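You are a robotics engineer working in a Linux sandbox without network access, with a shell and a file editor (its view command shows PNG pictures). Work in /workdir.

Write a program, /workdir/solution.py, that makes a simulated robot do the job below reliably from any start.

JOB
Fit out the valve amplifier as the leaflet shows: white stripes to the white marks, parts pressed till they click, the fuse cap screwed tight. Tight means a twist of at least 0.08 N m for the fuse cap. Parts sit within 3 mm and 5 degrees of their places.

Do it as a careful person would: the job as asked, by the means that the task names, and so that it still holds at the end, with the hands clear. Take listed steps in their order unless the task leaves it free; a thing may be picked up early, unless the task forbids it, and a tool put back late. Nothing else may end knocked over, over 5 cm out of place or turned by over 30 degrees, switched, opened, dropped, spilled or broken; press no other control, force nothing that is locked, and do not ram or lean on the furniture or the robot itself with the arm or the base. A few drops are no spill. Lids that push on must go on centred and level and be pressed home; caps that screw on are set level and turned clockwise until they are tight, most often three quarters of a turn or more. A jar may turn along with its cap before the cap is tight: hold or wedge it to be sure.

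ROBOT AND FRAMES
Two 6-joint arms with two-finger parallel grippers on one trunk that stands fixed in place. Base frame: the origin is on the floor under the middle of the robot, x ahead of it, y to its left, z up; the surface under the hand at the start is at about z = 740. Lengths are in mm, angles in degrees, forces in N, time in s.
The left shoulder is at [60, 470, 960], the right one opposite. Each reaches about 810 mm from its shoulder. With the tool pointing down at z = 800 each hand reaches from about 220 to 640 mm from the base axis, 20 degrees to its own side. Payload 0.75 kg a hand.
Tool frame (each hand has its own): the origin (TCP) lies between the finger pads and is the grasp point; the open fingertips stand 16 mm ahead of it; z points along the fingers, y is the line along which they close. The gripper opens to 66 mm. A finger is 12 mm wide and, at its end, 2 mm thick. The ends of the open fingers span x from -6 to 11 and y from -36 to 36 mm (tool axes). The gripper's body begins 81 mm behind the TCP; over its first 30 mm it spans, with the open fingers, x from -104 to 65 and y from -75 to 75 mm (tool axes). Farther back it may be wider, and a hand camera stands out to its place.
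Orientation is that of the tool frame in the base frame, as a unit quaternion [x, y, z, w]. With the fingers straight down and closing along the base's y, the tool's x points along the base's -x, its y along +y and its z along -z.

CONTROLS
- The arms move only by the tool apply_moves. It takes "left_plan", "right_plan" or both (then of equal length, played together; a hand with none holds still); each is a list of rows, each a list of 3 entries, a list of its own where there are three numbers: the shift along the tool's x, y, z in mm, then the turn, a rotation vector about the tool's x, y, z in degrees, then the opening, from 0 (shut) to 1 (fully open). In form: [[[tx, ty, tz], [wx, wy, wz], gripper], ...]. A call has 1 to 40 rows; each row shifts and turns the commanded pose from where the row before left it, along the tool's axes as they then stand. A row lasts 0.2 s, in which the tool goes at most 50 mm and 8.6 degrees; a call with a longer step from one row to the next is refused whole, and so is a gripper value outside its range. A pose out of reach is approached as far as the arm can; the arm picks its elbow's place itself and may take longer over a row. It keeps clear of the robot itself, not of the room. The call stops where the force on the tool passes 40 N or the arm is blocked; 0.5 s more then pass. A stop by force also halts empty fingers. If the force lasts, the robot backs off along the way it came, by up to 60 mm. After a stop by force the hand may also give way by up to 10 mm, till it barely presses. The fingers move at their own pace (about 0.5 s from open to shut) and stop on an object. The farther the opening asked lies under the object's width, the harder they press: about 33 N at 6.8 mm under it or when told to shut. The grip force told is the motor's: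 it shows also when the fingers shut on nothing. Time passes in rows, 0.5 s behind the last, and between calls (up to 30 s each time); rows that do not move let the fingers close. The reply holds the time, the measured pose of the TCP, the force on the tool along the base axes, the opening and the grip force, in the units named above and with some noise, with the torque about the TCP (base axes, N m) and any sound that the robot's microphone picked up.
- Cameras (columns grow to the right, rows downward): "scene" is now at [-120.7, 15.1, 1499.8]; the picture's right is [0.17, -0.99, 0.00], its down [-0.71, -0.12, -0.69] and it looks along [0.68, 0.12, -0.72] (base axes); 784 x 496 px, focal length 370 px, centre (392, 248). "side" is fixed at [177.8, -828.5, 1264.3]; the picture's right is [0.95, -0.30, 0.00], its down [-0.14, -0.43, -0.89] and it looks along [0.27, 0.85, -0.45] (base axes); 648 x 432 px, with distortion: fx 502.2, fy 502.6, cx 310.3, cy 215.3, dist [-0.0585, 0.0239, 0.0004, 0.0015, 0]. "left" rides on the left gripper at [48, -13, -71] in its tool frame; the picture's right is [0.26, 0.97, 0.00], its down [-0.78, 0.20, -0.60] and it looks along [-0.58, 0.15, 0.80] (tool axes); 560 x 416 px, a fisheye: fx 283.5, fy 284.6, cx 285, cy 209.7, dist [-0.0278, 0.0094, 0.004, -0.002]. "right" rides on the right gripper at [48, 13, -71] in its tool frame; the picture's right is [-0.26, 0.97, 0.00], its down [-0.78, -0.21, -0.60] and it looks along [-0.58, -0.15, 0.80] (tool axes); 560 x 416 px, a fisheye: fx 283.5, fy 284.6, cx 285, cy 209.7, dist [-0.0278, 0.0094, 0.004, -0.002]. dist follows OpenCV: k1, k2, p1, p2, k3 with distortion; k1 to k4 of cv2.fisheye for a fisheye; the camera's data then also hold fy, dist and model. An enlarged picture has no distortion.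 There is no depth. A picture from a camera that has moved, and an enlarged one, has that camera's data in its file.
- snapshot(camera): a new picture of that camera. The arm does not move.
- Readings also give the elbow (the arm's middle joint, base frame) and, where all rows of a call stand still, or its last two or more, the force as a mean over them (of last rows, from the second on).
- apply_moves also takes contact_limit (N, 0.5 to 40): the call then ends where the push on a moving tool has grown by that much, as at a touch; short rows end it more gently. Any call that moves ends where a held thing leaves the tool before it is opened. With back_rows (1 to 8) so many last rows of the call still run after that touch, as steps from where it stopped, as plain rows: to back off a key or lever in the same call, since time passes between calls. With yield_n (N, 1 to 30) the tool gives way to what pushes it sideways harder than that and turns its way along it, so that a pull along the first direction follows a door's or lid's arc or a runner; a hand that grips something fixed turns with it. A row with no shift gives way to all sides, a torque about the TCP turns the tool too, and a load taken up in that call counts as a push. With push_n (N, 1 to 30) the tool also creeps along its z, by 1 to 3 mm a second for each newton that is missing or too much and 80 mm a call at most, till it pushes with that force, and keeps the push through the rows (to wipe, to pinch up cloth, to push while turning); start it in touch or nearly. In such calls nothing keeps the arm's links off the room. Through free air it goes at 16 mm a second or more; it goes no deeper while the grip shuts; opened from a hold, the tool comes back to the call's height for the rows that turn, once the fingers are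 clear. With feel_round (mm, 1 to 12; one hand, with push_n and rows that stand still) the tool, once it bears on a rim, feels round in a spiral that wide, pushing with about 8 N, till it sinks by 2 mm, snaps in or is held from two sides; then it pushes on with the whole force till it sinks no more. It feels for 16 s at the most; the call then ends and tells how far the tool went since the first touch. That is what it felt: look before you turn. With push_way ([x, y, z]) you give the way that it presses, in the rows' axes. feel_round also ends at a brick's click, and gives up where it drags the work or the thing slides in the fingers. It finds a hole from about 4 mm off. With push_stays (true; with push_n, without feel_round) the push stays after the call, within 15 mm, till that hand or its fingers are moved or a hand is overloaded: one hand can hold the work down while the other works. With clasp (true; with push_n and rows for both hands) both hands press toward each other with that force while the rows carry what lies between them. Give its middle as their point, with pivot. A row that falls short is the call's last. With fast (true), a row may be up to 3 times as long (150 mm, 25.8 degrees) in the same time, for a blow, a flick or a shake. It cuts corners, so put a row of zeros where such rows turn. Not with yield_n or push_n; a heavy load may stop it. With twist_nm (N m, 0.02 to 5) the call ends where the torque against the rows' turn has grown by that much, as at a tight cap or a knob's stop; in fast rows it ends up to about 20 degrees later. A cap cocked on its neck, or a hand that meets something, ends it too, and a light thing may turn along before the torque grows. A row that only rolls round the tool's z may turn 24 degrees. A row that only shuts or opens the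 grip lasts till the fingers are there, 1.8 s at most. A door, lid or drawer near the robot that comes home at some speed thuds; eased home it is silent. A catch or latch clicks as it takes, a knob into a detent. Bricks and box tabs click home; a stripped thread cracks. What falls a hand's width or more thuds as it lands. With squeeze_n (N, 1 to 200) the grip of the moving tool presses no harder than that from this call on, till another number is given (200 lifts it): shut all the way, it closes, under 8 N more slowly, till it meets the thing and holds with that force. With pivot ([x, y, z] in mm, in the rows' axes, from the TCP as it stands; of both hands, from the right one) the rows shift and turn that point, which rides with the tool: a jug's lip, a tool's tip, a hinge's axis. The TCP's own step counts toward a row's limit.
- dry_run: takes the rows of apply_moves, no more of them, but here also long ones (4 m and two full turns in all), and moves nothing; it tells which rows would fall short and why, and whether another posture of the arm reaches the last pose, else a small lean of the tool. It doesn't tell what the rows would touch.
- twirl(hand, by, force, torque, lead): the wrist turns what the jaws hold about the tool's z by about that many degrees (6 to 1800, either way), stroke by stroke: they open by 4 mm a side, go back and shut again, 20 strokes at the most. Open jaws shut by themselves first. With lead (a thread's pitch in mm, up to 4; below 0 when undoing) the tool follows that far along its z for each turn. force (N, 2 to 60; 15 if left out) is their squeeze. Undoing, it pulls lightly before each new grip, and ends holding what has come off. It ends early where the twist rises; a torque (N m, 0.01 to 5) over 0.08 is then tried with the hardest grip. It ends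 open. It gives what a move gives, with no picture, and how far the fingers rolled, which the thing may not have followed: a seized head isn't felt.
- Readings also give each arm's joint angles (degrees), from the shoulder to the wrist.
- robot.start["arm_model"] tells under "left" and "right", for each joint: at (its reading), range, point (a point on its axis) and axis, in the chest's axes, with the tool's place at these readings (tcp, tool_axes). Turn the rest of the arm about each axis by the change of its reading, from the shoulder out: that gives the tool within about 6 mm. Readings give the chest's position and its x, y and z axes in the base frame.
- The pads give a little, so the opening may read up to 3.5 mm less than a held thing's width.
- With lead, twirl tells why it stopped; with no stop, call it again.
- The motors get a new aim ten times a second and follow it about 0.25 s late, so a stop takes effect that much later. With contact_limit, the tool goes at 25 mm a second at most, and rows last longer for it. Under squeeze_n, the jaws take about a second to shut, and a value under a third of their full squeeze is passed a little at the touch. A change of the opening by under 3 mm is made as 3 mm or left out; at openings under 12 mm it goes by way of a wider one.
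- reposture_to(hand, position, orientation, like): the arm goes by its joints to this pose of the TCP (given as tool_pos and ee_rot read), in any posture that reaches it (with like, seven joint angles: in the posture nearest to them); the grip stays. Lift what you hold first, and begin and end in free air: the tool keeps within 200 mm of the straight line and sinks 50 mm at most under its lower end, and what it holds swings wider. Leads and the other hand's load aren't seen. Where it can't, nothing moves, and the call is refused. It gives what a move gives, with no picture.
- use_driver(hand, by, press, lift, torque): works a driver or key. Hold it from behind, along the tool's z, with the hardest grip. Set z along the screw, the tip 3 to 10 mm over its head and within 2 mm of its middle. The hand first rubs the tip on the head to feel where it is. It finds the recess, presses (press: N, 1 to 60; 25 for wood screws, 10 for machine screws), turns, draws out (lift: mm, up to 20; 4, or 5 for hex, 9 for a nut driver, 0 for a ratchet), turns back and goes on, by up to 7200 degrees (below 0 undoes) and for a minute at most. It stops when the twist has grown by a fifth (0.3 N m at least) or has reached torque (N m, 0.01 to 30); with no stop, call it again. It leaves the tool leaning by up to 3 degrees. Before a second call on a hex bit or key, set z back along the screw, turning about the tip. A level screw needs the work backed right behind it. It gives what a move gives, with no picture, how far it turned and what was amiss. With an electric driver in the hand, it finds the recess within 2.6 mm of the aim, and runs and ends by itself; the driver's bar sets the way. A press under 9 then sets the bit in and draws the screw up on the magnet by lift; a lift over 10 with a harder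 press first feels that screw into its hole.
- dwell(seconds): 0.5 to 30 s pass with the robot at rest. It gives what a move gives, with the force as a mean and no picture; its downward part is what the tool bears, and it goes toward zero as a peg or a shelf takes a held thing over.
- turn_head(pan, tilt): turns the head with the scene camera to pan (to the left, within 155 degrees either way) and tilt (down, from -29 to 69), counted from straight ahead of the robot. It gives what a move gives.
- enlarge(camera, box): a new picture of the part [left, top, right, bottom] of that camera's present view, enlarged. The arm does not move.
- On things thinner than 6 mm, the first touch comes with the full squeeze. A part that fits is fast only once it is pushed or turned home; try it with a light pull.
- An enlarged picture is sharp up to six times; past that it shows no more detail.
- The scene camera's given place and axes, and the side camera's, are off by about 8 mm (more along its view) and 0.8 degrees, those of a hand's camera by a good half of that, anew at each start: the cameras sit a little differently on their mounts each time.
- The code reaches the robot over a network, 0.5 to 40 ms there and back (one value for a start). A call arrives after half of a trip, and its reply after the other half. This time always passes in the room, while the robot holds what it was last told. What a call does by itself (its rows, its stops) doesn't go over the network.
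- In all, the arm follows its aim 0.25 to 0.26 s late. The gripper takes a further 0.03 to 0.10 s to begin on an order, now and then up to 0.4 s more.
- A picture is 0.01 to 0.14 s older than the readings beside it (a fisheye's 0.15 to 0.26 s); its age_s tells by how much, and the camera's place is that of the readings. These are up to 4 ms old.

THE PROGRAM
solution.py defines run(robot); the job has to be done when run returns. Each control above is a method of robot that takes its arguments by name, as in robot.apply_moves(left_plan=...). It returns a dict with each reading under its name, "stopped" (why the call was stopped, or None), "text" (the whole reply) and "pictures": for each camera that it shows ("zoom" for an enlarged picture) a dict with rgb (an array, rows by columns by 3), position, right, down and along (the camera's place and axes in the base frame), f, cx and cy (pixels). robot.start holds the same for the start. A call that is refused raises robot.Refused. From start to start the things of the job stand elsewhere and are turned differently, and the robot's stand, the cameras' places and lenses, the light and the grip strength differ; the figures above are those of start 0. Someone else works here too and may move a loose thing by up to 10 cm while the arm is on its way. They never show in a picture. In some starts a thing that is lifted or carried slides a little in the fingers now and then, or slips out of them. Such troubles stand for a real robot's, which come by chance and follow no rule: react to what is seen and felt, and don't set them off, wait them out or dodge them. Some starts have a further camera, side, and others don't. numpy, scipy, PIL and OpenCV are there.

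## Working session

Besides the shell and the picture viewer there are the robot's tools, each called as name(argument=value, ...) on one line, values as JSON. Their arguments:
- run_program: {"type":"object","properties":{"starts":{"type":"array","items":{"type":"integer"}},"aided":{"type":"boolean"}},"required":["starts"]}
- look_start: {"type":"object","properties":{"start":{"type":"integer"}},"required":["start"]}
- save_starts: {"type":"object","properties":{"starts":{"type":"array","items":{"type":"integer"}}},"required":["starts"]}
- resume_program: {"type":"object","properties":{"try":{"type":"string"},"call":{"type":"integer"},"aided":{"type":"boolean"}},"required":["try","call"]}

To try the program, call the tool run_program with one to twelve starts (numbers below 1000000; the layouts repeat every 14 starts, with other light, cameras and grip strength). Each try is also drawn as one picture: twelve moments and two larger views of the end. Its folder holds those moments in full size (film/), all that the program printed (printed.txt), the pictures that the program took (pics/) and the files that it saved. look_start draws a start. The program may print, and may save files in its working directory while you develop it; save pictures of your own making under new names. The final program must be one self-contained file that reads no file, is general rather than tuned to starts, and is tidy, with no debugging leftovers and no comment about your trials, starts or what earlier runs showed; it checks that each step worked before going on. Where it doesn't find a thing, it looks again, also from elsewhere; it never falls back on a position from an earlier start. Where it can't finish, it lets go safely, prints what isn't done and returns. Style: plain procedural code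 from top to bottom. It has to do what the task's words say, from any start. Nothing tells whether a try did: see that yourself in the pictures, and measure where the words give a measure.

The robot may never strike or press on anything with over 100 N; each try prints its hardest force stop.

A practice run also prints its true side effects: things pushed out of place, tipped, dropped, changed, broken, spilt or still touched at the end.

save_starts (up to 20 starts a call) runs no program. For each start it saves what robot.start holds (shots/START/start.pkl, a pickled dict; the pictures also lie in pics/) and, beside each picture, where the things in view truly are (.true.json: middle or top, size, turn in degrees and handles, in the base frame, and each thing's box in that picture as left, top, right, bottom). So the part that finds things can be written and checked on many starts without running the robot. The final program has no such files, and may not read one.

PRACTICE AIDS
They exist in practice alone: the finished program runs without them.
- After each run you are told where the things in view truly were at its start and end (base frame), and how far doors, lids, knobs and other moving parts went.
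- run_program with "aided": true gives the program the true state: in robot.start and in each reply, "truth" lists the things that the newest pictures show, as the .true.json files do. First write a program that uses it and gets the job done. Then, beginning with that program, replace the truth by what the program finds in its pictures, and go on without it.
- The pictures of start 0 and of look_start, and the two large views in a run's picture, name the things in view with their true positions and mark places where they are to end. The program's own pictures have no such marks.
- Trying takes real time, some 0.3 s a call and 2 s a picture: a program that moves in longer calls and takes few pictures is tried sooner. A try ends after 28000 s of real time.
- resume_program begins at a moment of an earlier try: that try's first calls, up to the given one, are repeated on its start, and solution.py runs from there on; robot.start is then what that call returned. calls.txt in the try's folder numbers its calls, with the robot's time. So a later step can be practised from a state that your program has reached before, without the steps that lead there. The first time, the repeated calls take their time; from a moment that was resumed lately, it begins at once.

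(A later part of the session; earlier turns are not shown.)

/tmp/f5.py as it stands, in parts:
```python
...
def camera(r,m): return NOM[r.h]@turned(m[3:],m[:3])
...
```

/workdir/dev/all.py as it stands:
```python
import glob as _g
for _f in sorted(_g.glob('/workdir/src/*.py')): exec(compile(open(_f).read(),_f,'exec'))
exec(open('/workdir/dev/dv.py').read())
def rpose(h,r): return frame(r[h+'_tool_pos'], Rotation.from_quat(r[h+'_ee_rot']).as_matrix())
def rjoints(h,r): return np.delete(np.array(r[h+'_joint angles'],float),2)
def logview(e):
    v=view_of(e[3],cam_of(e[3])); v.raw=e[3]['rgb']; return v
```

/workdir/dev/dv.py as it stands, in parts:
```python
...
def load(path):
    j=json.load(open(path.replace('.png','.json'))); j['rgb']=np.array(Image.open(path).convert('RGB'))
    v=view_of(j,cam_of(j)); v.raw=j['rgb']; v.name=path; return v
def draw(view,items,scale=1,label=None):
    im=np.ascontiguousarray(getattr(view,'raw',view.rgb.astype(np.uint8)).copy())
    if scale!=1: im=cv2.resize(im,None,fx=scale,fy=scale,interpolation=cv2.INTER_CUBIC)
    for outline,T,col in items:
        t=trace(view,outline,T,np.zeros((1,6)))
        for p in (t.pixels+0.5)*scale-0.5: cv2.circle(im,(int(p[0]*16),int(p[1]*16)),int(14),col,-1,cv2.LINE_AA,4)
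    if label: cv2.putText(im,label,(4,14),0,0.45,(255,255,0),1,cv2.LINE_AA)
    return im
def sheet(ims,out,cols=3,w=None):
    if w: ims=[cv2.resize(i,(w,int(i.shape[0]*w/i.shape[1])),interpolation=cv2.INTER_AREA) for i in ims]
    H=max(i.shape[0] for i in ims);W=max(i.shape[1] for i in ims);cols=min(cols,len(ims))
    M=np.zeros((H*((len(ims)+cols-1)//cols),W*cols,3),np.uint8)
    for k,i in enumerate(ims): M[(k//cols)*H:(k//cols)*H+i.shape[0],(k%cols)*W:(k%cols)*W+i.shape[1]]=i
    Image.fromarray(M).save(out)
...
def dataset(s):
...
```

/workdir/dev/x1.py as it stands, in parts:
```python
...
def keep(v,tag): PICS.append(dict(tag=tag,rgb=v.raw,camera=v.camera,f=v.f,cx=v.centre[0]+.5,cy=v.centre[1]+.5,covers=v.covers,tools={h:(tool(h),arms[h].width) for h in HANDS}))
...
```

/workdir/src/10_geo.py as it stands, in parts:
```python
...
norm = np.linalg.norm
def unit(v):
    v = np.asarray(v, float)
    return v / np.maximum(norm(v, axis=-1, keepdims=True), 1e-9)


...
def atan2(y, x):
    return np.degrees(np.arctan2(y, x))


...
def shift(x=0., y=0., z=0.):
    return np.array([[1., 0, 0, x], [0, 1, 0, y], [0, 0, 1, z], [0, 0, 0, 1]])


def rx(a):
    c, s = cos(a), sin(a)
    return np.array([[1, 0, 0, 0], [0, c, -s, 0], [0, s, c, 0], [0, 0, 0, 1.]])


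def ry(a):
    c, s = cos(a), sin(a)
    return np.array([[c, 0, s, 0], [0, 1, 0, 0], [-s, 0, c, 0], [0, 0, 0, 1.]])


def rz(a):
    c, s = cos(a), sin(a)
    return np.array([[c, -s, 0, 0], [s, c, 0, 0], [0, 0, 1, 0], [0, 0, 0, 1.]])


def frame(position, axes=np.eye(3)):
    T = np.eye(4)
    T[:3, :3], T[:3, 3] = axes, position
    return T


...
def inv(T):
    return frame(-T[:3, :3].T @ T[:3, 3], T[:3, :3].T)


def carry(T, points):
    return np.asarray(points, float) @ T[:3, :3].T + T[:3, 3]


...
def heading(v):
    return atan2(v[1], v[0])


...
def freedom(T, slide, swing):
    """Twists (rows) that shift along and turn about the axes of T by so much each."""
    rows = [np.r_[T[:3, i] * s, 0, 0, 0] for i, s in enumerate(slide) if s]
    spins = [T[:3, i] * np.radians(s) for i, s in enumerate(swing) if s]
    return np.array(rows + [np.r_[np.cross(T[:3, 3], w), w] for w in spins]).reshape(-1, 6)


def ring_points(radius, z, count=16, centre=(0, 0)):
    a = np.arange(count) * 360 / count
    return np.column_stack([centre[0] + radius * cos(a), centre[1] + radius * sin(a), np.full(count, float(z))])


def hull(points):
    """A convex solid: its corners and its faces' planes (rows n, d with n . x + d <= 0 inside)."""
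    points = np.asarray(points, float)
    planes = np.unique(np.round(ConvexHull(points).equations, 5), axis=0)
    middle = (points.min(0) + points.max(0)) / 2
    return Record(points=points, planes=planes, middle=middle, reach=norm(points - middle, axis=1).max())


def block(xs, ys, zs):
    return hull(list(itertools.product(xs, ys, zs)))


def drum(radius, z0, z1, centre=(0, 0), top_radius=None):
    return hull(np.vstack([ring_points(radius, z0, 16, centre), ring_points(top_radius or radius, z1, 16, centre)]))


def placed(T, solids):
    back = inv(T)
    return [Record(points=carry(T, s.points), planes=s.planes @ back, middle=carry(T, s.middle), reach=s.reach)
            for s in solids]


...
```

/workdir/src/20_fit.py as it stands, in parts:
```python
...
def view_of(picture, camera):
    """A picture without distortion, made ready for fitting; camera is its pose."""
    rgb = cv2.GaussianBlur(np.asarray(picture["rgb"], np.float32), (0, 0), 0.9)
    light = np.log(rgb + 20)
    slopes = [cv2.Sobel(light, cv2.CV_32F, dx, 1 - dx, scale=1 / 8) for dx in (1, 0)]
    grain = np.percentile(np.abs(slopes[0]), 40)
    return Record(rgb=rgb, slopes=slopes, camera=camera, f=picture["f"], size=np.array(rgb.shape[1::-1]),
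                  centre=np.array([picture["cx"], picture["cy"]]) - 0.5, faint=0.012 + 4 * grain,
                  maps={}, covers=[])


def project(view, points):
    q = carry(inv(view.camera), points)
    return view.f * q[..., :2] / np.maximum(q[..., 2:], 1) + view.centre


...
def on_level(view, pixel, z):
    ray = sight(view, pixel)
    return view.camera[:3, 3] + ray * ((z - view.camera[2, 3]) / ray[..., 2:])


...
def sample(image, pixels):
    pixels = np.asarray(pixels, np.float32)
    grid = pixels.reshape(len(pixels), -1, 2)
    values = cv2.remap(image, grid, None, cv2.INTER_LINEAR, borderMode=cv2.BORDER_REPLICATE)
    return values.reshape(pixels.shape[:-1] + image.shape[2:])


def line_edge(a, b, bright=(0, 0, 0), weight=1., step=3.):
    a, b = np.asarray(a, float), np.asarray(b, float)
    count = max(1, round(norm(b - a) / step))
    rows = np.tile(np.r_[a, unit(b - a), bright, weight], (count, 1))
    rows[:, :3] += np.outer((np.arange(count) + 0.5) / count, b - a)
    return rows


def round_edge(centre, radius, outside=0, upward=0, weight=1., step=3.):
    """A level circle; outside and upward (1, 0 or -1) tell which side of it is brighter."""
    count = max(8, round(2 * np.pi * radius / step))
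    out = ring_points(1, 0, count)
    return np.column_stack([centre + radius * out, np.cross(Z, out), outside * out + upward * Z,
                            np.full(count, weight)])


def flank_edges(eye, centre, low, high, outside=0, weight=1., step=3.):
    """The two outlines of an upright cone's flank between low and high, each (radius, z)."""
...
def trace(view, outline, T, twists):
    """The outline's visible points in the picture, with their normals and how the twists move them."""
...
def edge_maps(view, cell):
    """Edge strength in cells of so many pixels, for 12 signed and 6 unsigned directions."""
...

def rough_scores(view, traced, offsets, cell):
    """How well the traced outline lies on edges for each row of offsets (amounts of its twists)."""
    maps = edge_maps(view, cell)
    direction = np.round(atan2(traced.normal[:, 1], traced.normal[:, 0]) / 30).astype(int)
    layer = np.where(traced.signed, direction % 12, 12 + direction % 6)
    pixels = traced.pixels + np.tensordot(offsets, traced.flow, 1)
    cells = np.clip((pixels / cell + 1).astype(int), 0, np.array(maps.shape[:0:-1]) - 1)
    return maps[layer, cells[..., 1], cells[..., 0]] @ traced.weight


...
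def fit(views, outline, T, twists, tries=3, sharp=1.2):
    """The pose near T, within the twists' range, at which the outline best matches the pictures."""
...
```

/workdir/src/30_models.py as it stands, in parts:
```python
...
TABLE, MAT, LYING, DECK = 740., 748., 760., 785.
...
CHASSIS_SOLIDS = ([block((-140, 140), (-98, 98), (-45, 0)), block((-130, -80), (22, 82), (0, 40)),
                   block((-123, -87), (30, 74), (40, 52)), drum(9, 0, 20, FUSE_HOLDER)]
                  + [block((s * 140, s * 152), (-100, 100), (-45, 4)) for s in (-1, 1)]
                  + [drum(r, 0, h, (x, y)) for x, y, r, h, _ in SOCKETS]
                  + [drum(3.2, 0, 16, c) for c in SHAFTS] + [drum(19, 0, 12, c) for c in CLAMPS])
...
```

View /workdir/view/a.png

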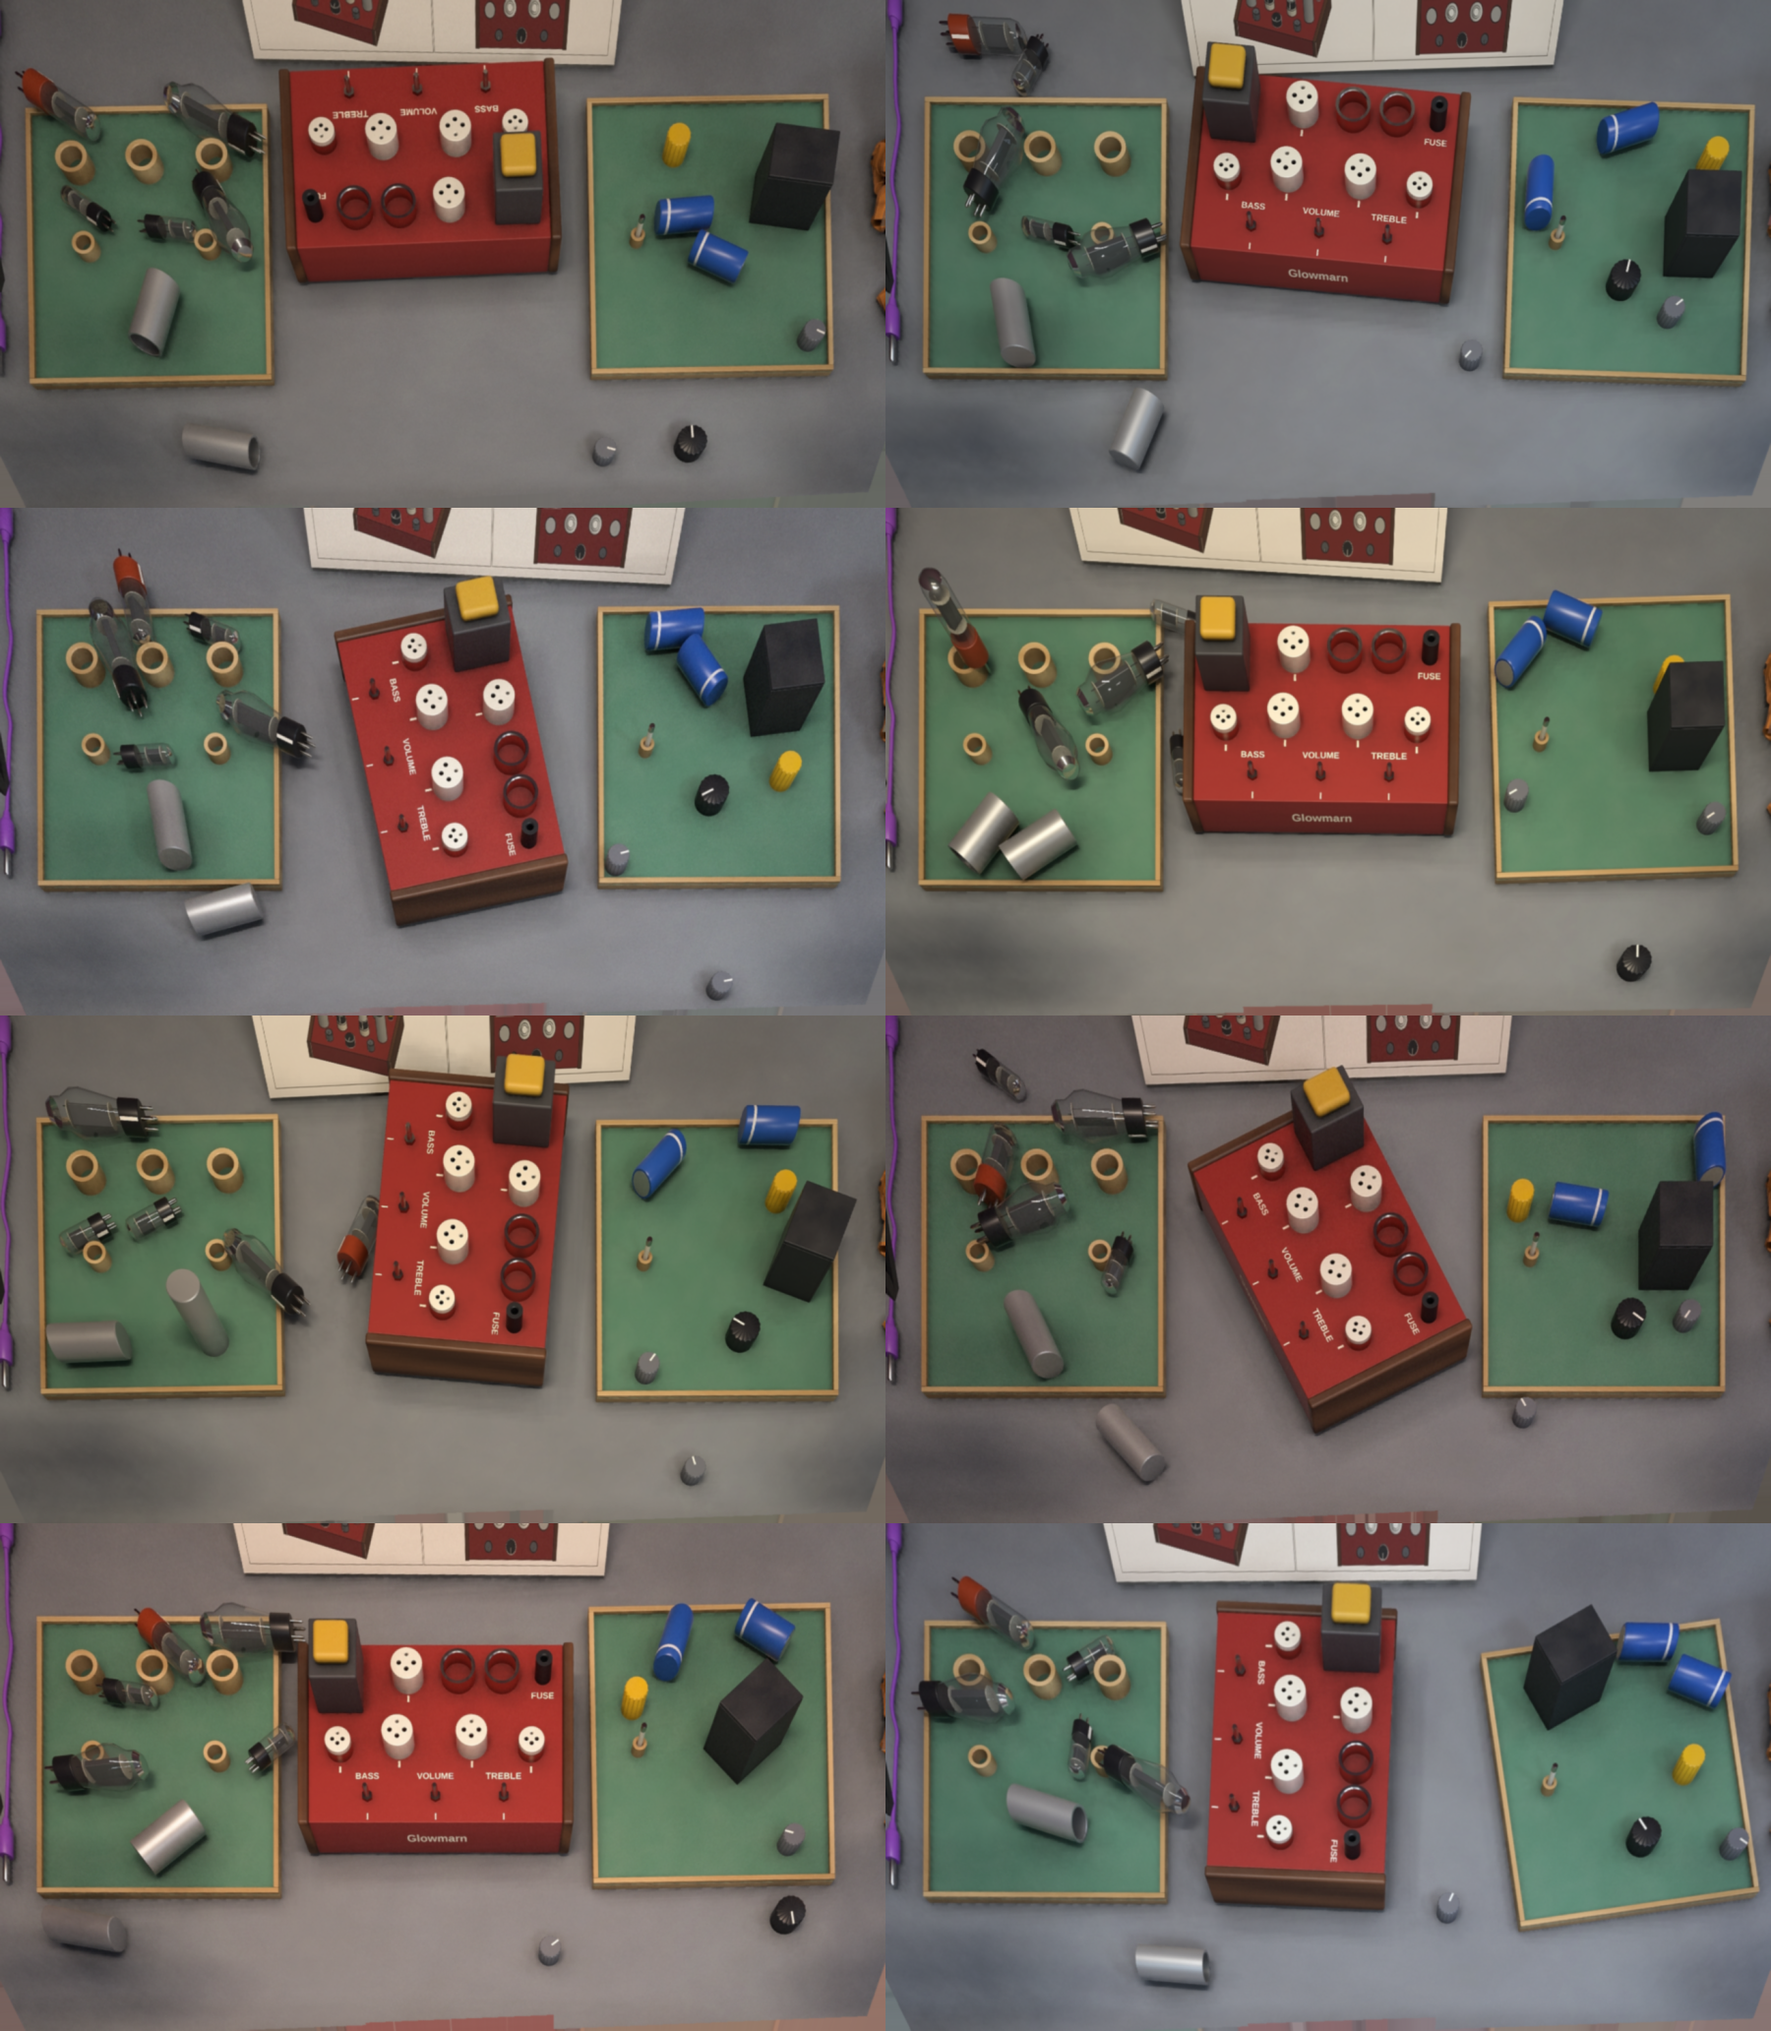

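View /workdir/view/b.png

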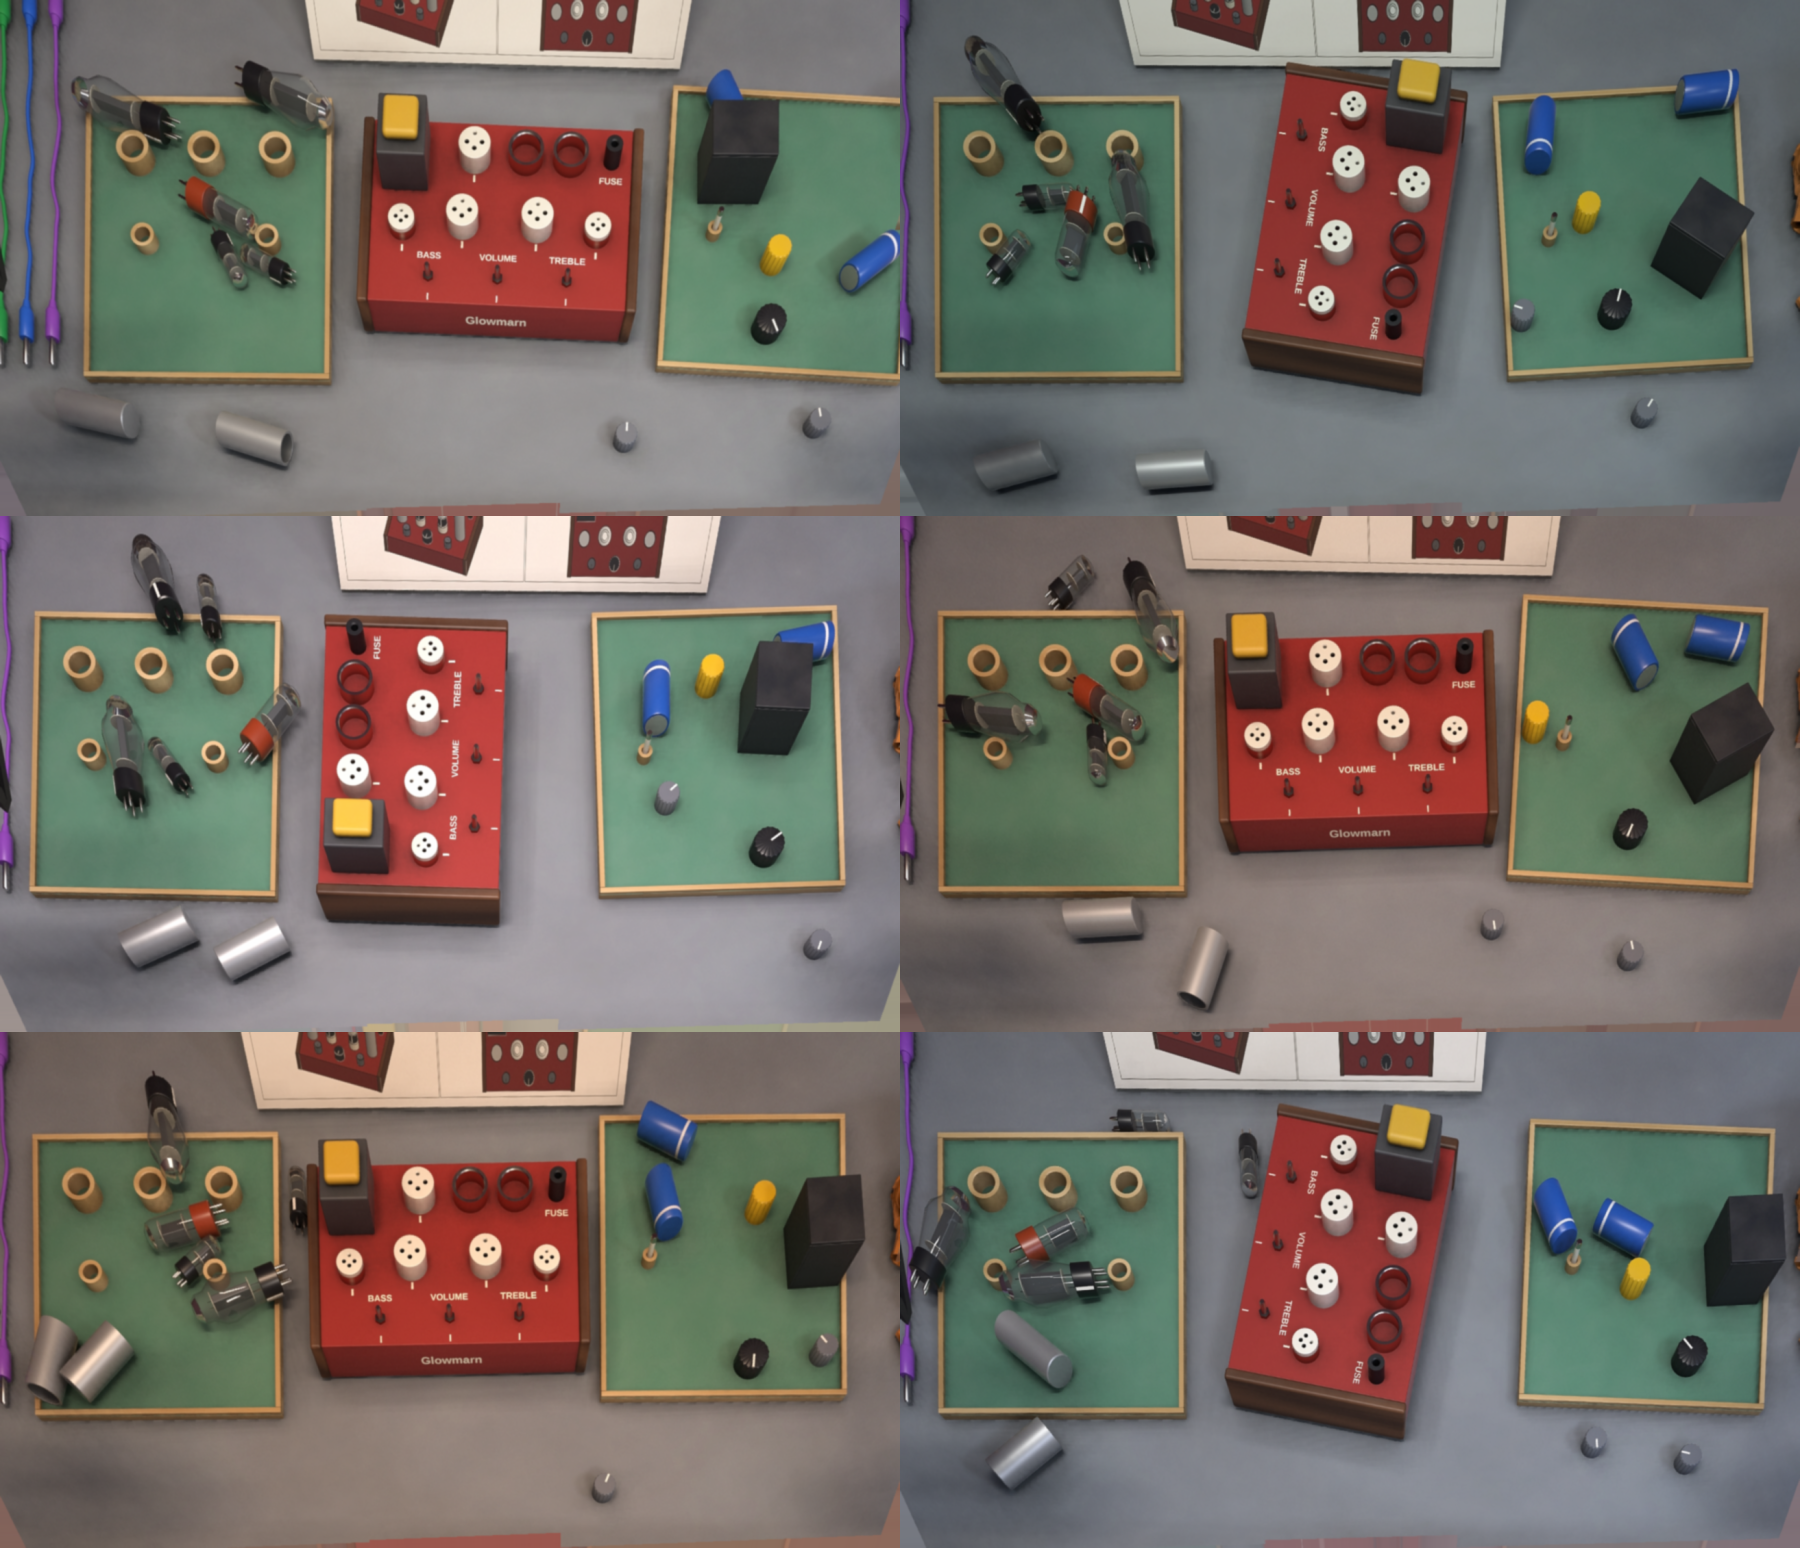

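```bash
cd /workdir; cat > src/32_parts.py <<'E'


# ---------------------------------------------------------------------------------------------
# The parts. A part's frame: the middle of its foot, z up its axis, its white stripe towards -y.
# ---------------------------------------------------------------------------------------------
def end_edge(eye, radius, z, upward, outside, rim=1., crease=0., step=2.5):
    """The edge of a drum's upper (1) or lower (-1) end: where it is the outline, and where a crease."""
    rows = round_edge((0, 0, z), radius, step=step)
    near = (rows[:, :2] * (eye - rows[:, :3])[:, :2]).sum(1) > 0
    face_seen = (eye[2] - z) * upward > 0
    outline = near != face_seen
    rows[outline, 6:9] = outside * (Z * upward + (unit(rows[outline, :3] * [1, 1, 0]) if face_seen else 0))
    rows[:, 9] = np.where(outline, rim, crease * face_seen)
    return rows[rows[:, 9] > 0]


def drum_edges(eye, radius, z0, z1, outside=0, weight=1., creases=(0, 0), bevel=0.):
    return [flank_edges(eye, (0, 0), (radius, z0 + 1), (radius, z1 - 1), outside, weight, 2.5),
            end_edge(eye, radius - bevel, z0, -1, outside, weight, creases[0]),
            end_edge(eye, radius - bevel, z1, 1, outside, weight, creases[1])]


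def band_edges(eye, radius, z0, z1):
    rows = np.vstack([round_edge((0, 0, z), radius, 0, upward, 1.5, 2.5) for z, upward in ((z0, 1), (z1, -1))])
    return rows[(unit(rows[:, :2]) * unit(eye - rows[:, :3])[:, :2]).sum(1) > 0.25]


def valve_outline(kind, eye):
    (radius, _), (_, neck), *glass = kind.profile
    rows = drum_edges(eye, radius, 0, neck, int(kind.colour == "dark"), 1.5, bevel=0.4)
    rows += [flank_edges(eye, (0, 0), a, b, 0, 0.8, 2.5) for a, b in zip(glass, glass[1:])]
    rows.append(end_edge(eye, *glass[-1], 1, 0, 0.5))
    rows += [round_edge((0, 0, z), kind.mica[0], weight=0.3, step=2.5) for z in kind.mica[1:]]
    return rows


def capacitor_outline(kind, eye):
    return drum_edges(eye, kind.radius, 0, kind.height, bevel=0.8) + [band_edges(eye, kind.radius, 8, 11)]


def screen_outline(kind, eye):
    return drum_edges(eye, kind.radius, 0, kind.height, creases=(1, 1))


def knob_outline(kind, eye):
    return drum_edges(eye, kind.radius, 0, kind.height, int(kind.colour == "dark"), creases=(0, 0.7))


def fuse_outline(kind, eye):
    return drum_edges(eye, kind.radius, 0, kind.height) + [
        band_edges(eye, kind.radius, 7, 25), round_edge((0, 0, kind.height), kind.radius, weight=0.5, step=1.5)]


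def cover_outline(kind, eye):
    half, middle, rows = np.array([29, 35, kind.height / 2]), Z * kind.height / 2, []
    for axis, a, b in ((0, 1, 2), (1, 2, 0), (2, 0, 1)):
        for sa, sb in itertools.product((-1, 1), repeat=2):
            u, v, w = np.eye(3)[a] * sa, np.eye(3)[b] * sb, np.eye(3)[axis]
            corner = middle + half * (u + v)
            faces = [n for n in (u, v) if (eye - corner) @ n > 0]
            if faces:
                outward = faces[0] * (half @ np.abs(faces[0])) - half * (u + v)
                rows.append(line_edge(corner - w * (half - 2), corner + w * (half - 2),
                                      -outward * (len(faces) == 1), 1 if len(faces) == 1 else 0.4))
    return rows


def part_kind(name, profile, colour, edges, paint, pins=0, mica=None):
    """profile: the radius at rising heights; paint: rows of colour, height from, height to, half width."""
    radius, height = max(r for r, _ in profile), profile[-1][1]
    kind = Record(name=name, profile=profile, colour=colour, paint=paint, pins=pins, mica=mica,
                  radius=radius, height=height)
    kind.outline = lambda eye: np.vstack(edges(kind, eye))
    kind.solids = [hull(np.vstack([ring_points(r, z, 12) for r, z in profile]))]
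    kind.solids += [drum(0.72 * profile[0][0], -pins, 0)] if pins else []
    return kind


def drum_kind(name, radius, height, colour, edges):
    return part_kind(name, [(radius, 0), (radius, height)], colour, edges, [(colour, 3, height - 3, 0.7 * radius)])


LARGE = part_kind("large valve", [(15, 0), (15, 22), (13.5, 23), (21, 62), (19, 72), (13.5, 83), (12.5, 90),
                                  (8, 97), (3, 100)], "dark", valve_outline,
                  [("dark", 3, 19, 10), ("glass", 38, 72, 4)], 14, (10.5, 33, 77))
BROWN = part_kind("brown-based valve", [(15, 0), (15, 22), (14.3, 23), (14.3, 68), (10, 76), (3, 79)], "rust",
                  valve_outline, [("rust", 3, 19, 10), ("glass", 37, 61, 4)], 14, (10.5, 35, 63))
SMALL = part_kind("small valve", [(10.3, 0), (10.3, 16), (10, 17), (10, 47), (7, 53.5), (2, 56)], "dark",
                  valve_outline, [("dark", 2, 14, 7), ("glass", 29, 42, 3)], 10, (7.7, 27.5, 44))
CAPACITOR = drum_kind("capacitor", 15, 60, "blue", capacitor_outline)
SCREEN = drum_kind("screen", 18, 76, "grey", screen_outline)
GREY_KNOB = drum_kind("grey knob", 12.5, 18, "grey", knob_outline)
BLACK_KNOB = drum_kind("black knob", 17, 18, "dark", knob_outline)
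CAP = drum_kind("fuse cap", 13, 25, "yellow", knob_outline)
FUSE = part_kind("fuse", [(3, 0), (3, 32)], "pale", fuse_outline, [("pale", 13, 23, 1)])
COVER = drum_kind("transformer cover", 29, 56, "dark", cover_outline)
COVER.solids = [block((-29, 29), (-35, 35), (0, 56))]
E
cat > src/50_find.py <<'E'


# ---------------------------------------------------------------------------------------------
# Finding the parts
# ---------------------------------------------------------------------------------------------
def plan_view(views, low, high, scale=4 / 3):
    """Pictures taken from one place, joined and redrawn as a camera there sees the table that looks
    straight down; low and high are the corners (x, y) and scale the pixels to a millimetre."""
    eye = views[0].camera[:3, 3]
    size = np.round((np.array(high) - low) * scale).astype(int)
    picture = {"f": scale * (eye[2] - LYING), "cx": (eye[0] - low[0]) * scale, "cy": (high[1] - eye[1]) * scale}
    grid = np.stack(np.meshgrid(low[0] + (np.arange(size[0]) + 0.5) / scale,
                                high[1] - (np.arange(size[1]) + 0.5) / scale, [LYING]), -1)[:, :, 0]
    total, weights = np.zeros(grid.shape, np.float32), np.zeros(grid.shape[:2], np.float32)
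    for view in views:
        pixels = project(view, grid)
        weight = np.clip(np.minimum(pixels, view.size - pixels).min(-1) / 20, 1e-4, 1)
        total += sample(view.raw, pixels) * weight[..., None]
        weights += weight
    plan = view_of({**picture, "rgb": total / weights[..., None]}, frame(eye) @ rx(180))
    plan.covers, plan.free = views[0].covers, (weights > 0.05).astype(np.float32)
    for solid in plan.covers:
        if (solid.points[:, 2] < eye[2] - 20).all():
            cv2.fillConvexPoly(plan.free, cv2.convexHull(project(plan, solid.points).astype(np.int32)), 0)
    return plan


def soft(value, zero, one):
    return np.clip((value - zero) / (one - zero), 0, 1)


def colours(view):
    """For each colour that the parts have, how much (0 to 1) each pixel is of it."""
    if "colours" not in view.maps:
        r, g, b = np.log(view.rgb + 8).transpose(2, 0, 1)
        light = view.rgb.mean(2) / np.percentile(view.rgb[::4, ::4].mean(2), 60)
        green, blue = soft(g - np.maximum(r, b), 0.06, 0.2), soft(b - np.maximum(r, g), 0.25, 0.5)
        plain = soft(np.maximum(np.maximum(r, g), b) - np.minimum(np.minimum(r, g), b), 0.45, 0.28)
        grey = plain * (1 - green)
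        view.maps["colours"] = {
            "blue": blue, "yellow": soft(np.minimum(r, g) - b, 0.6, 0.9) * soft(r - g, 0.55, 0.4),
            "rust": soft(r - g, 0.45, 0.7) * soft(g - b, 0.05, 0.25), "dark": soft(light, 0.68, 0.45) * grey,
            "grey": grey * soft(light, 0.4, 0.6), "glass": plain * soft(light, 1, 0.8) * soft(light, 0.25, 0.4),
            "pale": grey * soft(light, 0.9, 1.2), "green": green,
            "wood": soft(r - b, 0.3, 0.5) * soft(r - g, 0.5, 0.35) * soft(r - g, 0, 0.08) * soft(g - b, 0.9, 0.7)}
    return view.maps["colours"]


def paint_points(kind, T, eye):
    """For each of the part's colours, points in its middle that should show it."""
    across = unit(np.cross(T[:3, 2], eye - T[:3, 3]))
    return [(colour, np.array([T[:3, 3] + z * T[:3, 2] + s * half * across
                               for z in np.linspace(z0, z1, 5) for s in (-1, 0, 1)]))
            for colour, z0, z1, half in kind.paint]


def paint_score(view, kind, T):
    return np.prod([0.1 + 0.9 * sample(colours(view)[colour], project(view, points)).mean()
                    for colour, points in paint_points(kind, T, view.camera[:3, 3])]) ** (1 / len(kind.paint))


def resting(kind, stance, x, y, yaw):
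    """The pose of a part whose middle is over x, y."""
    if stance == "lying":
        return shift(x, y, MAT - 2 + kind.radius) @ rz(yaw) @ ry(90) @ shift(z=-kind.height / 2)
    return shift(x, y, MAT + (kind.pins or -2)) @ rz(yaw)


def slid_sum(layers, cells, weights, rows, columns, border):
    """The weighted sum of the layers' values at the cells, for every shift in rows and columns."""
    total = np.zeros((len(rows), len(columns)), np.float32)
    for layer, (i, j), weight in zip(layers, np.clip(cells, -border, border) + border, weights):
        total += weight * layer[rows[0] + j:rows[-1] + 1 + j, columns[0] + i:columns[-1] + 1 + i]
    return total


def rough_places(plan, kind, stance, count, cell=4, border=60):
    """The likeliest poses of a part in a plan view, by sliding its outline and colours over it."""
    eye = plan.camera[:3, 3]
    shrink = lambda image: np.pad(cv2.blur(image, (cell, cell))[cell // 2::cell, cell // 2::cell], border)
    edges = np.pad(edge_maps(plan, cell), [(0, 0)] + [(border - 1, border - 1)] * 2)
    paints = {colour: shrink(colours(plan)[colour] * plan.free) for colour, *_ in kind.paint}
    height, width = np.array(edges.shape[1:]) - 2 * border
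    blocks = lambda n: np.array_split(np.arange(n), int(n * cell / (0.22 * plan.f)) + 1)
    yaws = range(0, 360, 10) if stance == "lying" else range(0, 180, 10) if kind is COVER else [0]
    score = np.zeros((len(yaws), height, width), np.float32)
    whole = Record(**{**vars(plan), "covers": [], "size": plan.size + 2000, "centre": plan.centre + 1000})
    level = carry(resting(kind, stance, 0, 0, 0), Z * kind.height / 2)[2]
    for rows, columns in itertools.product(blocks(height), blocks(width)):
        pixel = np.array([columns.mean(), rows.mean()]) * cell + cell // 2
        for k, yaw in enumerate(yaws):
            T = resting(kind, stance, *on_level(plan, pixel, level)[:2], yaw)
            to_cells = lambda pixels: np.round((pixels - pixel) / cell).astype(int)
            traced = trace(whole, kind.outline, T, np.zeros((1, 6)))
            edge = slid_sum([edges[i] for i in edge_layers(traced)], to_cells(traced.pixels - 1000),
                            traced.weight / traced.weight.sum(), rows, columns, border)
            for colour, points in paint_points(kind, T, eye):
                edge = edge * (0.1 + slid_sum([paints[colour]] * 15, to_cells(project(plan, points)), [0.06] * 15,
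                                              rows, columns, border)) ** (1 / len(kind.paint))
            score[k, rows[0]:rows[-1] + 1, columns[0]:columns[-1] + 1] = edge
    places = []
    for _ in range(count):
        k, j, i = np.unravel_index(score.argmax(), score.shape)
        places.append(resting(kind, stance, *on_level(plan, np.array([i, j]) * cell + cell // 2, level)[:2], yaws[k]))
        score[np.arange(k - 3, k + 4) % len(yaws), max(j - 4, 0):j + 5, max(i - 4, 0):i + 5] = -1
    return places


def middle_of(kind, T):
    return carry(T, Z * kind.height / 2)


def leeway(kind, stance, T, slide, rise=5, swing=7):
    """How a part at rest may differ from the pose T."""
    middle = middle_of(kind, T)
    if stance == "lying":
        return freedom(frame(middle) @ rz(heading(T[:3, 2])), (slide, slide, rise), (0, 6, swing))
    lean = 5 if kind.pins or kind is FUSE else 0
    return freedom(frame(middle), (slide, slide, rise), (lean, lean, swing * (kind is COVER)))


def matched(views, kind, stance, T, slide=4, tries=0):
    """The part as it fits the pictures near T, with a score of 0 to 1."""
    found = fit(views, kind.outline, T, leeway(kind, stance, T, slide), tries)
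    paint = np.mean([paint_score(view, kind, found.pose) for view in views])
    return Record(kind=kind, stance=stance, pose=found.pose, score=found.score * paint, edges=found.score,
                  support=found.support * paint)
E
python3 - <<'E'
s=open('/workdir/src/20_fit.py').read()
s=s.replace('''def rough_scores(view, traced, offsets, cell):''','''def edge_layers(traced):
    direction = np.round(atan2(traced.normal[:, 1], traced.normal[:, 0]) / 30).astype(int)
    return np.where(traced.signed, direction % 12, 12 + direction % 6)


def rough_scores(view, traced, offsets, cell):''').replace('''    direction = np.round(atan2(traced.normal[:, 1], traced.normal[:, 0]) / 30).astype(int)
    layer = np.where(traced.signed, direction % 12, 12 + direction % 6)
''','').replace("maps[layer, cells","maps[edge_layers(traced), cells")
s=s.replace("return Record(rgb=rgb, slopes","return Record(raw=picture[\"rgb\"], rgb=rgb, slopes")
open('/workdir/src/20_fit.py','w').write(s)
s=open('/workdir/dev/dv.py').read()
s+='''
KN={'large valve':LARGE,'brown-based valve':BROWN,'small valve':SMALL,'valve screen':SCREEN,'capacitor':CAPACITOR,'grey knob':GREY_KNOB,'black knob':BLACK_KNOB,'fuse cap':CAP,'fuse':FUSE,'transformer cover':COVER}
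def truth_in(D):
    ch=D['ch']; Tt=shift(*ch['centre'][:2],DECK)@rz(ch['yaw']); M=D['chassis']@inv(Tt)
    return [(KN[t['name']],carry(M,t['centre']),t) for t in D['truth'] if t['name'] in KN]
'''
open('/workdir/dev/dv.py','w').write(s)
E
cat > /tmp/t3.py <<'E'
exec(open('dev/all.py').read())
ST={LARGE.name:('lying','standing'),BROWN.name:('lying','standing'),SMALL.name:('lying','standing'),SCREEN.name:('lying','standing'),CAPACITOR.name:('lying','standing')}
out={}
for s in map(int,sys.argv[1:]):
    D=dataset(s); t=time.time()
    for v in D['tiles']: v.covers=v.covers+placed(D['chassis'],CHASSIS_SOLIDS)
    p=plan_view(D['tiles'],(240,-450),(820,560)); tr=truth_in(D); print('start',s)
    for kind in KN.values():
        res=[matched([p],kind,st,T) for st in ST.get(kind.name,('standing',)) for T in rough_places(p,kind,st,8 if st=='lying' else 5)]
        res.sort(key=lambda r:-r.score); line=''; keep=[]
        for r in res:
            m=middle_of(kind,r.pose)
            if any(norm(m-middle_of(kind,k.pose))<12 for k in keep): continue
            keep.append(r)
            d=min((norm((c-carry(r.pose,Z*(kind.height-kind.pins)/2))[:2]),k.name) for k,c,_ in tr if k is kind)
            if len(keep)<5: line+=' %s%.2f/%.2f(%d)'%(r.stance[0],r.score,r.edges,d[0])
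        print('  %-18s'%kind.name,line)
    print(time.time()-t)
E
python3 /tmp/t3.py 14 17
```

```text
start 14
  large valve         l0.51/0.62(0) l0.50/0.57(0) l0.33/0.37(56) l0.31/0.36(62)
  brown-based valve   l0.44/0.54(11) l0.36/0.49(51) l0.26/0.31(20) l0.24/0.31(48)
  small valve         l0.63/0.66(1) l0.53/0.65(1) l0.37/0.41(9) l0.35/0.37(62)
  screen              l0.59/0.71(5) l0.52/0.56(3) l0.41/0.41(459) s0.28/0.30(434)
  capacitor           l0.87/0.91(4) l0.78/0.89(2) l0.27/0.45(30) l0.26/0.41(12)
  grey knob           s0.76/0.77(3) s0.63/0.63(7) s0.50/0.59(480) s0.32/0.32(419)
  black knob          s0.58/0.77(5) s0.34/0.44(621) s0.34/0.41(625) s0.27/0.28(293)
  fuse cap            s0.84/0.84(2) s0.26/0.30(10) s0.19/0.37(25) s0.17/0.24(20)
  fuse                s0.54/0.54(4) s0.38/0.38(74) s0.34/0.34(37) s0.19/0.19(334)
  transformer cover   s0.88/0.91(2) s0.34/0.35(14) s0.31/0.32(17)
15.148442506790161
start 17
  large valve         l0.50/0.64(0) l0.45/0.56(2) l0.37/0.42(60) s0.33/0.38(22)
  brown-based valve   s0.55/0.68(4) l0.55/0.61(35) s0.38/0.45(14) l0.36/0.47(17)
  small valve         l0.35/0.43(73) l0.34/0.36(168) l0.33/0.34(187) s0.33/0.43(3)
  screen              l0.85/0.85(1) l0.70/0.79(3) l0.46/0.46(526) l0.46/0.46(532)
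  capacitor           l0.82/0.88(1) l0.71/0.87(1) l0.36/0.47(34) l0.29/0.34(21)
  grey knob           s0.72/0.72(0) s0.66/0.69(2) s0.48/0.56(707) s0.46/0.55(520)
  black knob          s0.65/0.78(4) s0.28/0.33(247) s0.26/0.43(747) s0.26/0.39(650)
  fuse cap            s0.17/0.41(3) s0.10/0.25(20) s0.06/0.28(31) s0.05/0.18(22)
  fuse                s0.45/0.53(3) s0.42/0.42(557) s0.39/0.39(135) s0.32/0.32(573)
  transformer cover   s0.83/0.95(6) s0.30/0.35(7) s0.19/0.22(25)
15.423253774642944
```

```bash
cd /workdir; cat > /tmp/t4.py <<'E'
exec(open('dev/all.py').read())
from multiprocessing import Pool
def one(s):
    D=dataset(s); out=[]; tr=truth_in(D)
    for i,v in enumerate(D['near']):
        kind=KN[v.tag[2]['name']]; c=[c for k,c,t in tr if t==v.tag[2]][0]; t=v.tag[2]
        lying=kind.height>55.9 and kind is not COVER and t['foot_top_z'][1]-t['foot_top_z'][0]<kind.height*.97
        st='lying' if lying else 'standing'
        p=plan_view([v],c[:2]-80,c[:2]+80)
        res=[]
        for T in rough_places(p,kind,st,6):
            r=matched([p],kind,st,T); r=matched([v],kind,st,r.pose,3,2)
            if norm((carry(r.pose,Z*(kind.height-kind.pins)/2)-c)[:2])<15: res.append(r)
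        if not res: print(s,i,kind.name,'none'); continue
        r=max(res,key=lambda r:r.score)
        out.append((s,i,kind.name,st,r.pose,r.score,r.edges,carry(r.pose,Z*(kind.height-kind.pins)/2)-c))
    return out
if __name__=='__main__':
    cv2.setNumThreads(1)
    R=sum(Pool(2).map(one,range(14,28)),[])
    pickle.dump(R,open('/tmp/near.pkl','wb'))
    for n in KN.values():
        rr=[r for r in R if r[2]==n.name]
        print(n.name,len(rr),'score',np.percentile([r[5] for r in rr],[0,20,50,100]),'dz',np.percentile([r[7][2] for r in rr],[0,20,50,80,100]),'dxy',np.percentile([norm(r[7][:2]) for r in rr],[50,80,100]))
E
time python3 /tmp/t4.py
cat > /tmp/t5.py <<'E'
exec(open('dev/all.py').read())
R=pickle.load(open('/tmp/near.pkl','rb')); ims=[]
for name in sys.argv[1:]:
    name,n=name.split(':')
    rr=sorted([r for r in R if r[2]==name],key=lambda r:-r[5]); rr=[rr[int(k)] for k in n.split(',')]
    for s,i,_,st,T,sc,*_ in rr:
        v=dataset(s)['near'][i]; kind=[k for k in KN.values() if k.name==name][0]
        ims.append(draw(v,[(kind.outline,T,(255,60,0))],1,'%d %d %.2f'%(s,i,sc)))
sheet(ims,'view/a.png',3)
E
python3 /tmp/t5.py "large valve:0,3" "brown-based valve:0,3" "small valve:0,3"
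```

```text
large valve 28 score [0.33 0.42 0.52 0.62] dz [-9.91 -6.85 -5.27 -3.44 -1.91] dxy [1.47 2.51 4.49]
brown-based valve 14 score [0.11 0.36 0.53 0.67] dz [-9.06 -8.11 -6.94 -5.77  5.15] dxy [2.54 3.41 6.61]
small valve 28 score [0.34 0.47 0.51 0.67] dz [-7.54 -6.34 -4.51 -3.27  1.85] dxy [1.36 2.45 6.63]
screen 28 score [0.59 0.64 0.73 0.88] dz [-5.77 -5.02 -4.26 -3.44 -2.21] dxy [1.55 2.38 3.52]
capacitor 27 score [0.46 0.66 0.72 0.89] dz [-7.24 -4.87 -3.16 -1.92 -1.14] dxy [1.59 2.7  3.67]
grey knob 28 score [0.27 0.37 0.42 0.6 ] dz [-15.66  -8.11  -6.89  -5.57  -2.43] dxy [1.61 2.88 5.65]
black knob 14 score [0.12 0.27 0.33 0.5 ] dz [-6.47 -5.12 -4.56 -4.26 -3.08] dxy [1.45 2.33 2.76]
fuse cap 13 score [0.46 0.46 0.53 0.61] dz [-7.82 -6.84 -3.97 -3.02 -0.57] dxy [1.97 2.82 3.67]
fuse 12 score [0.07 0.11 0.18 0.31] dz [-2.2  -1.16  0.35  1.03  1.67] dxy [1.92 3.19 5.95]
transformer cover 14 score [0.19 0.47 0.59 0.82] dz [-7.16 -4.86 -3.28 -2.8  15.35] dxy [1.53 2.21 2.77]
real	4m57.107s
user	9m10.020s
sys	0m4.115s
```

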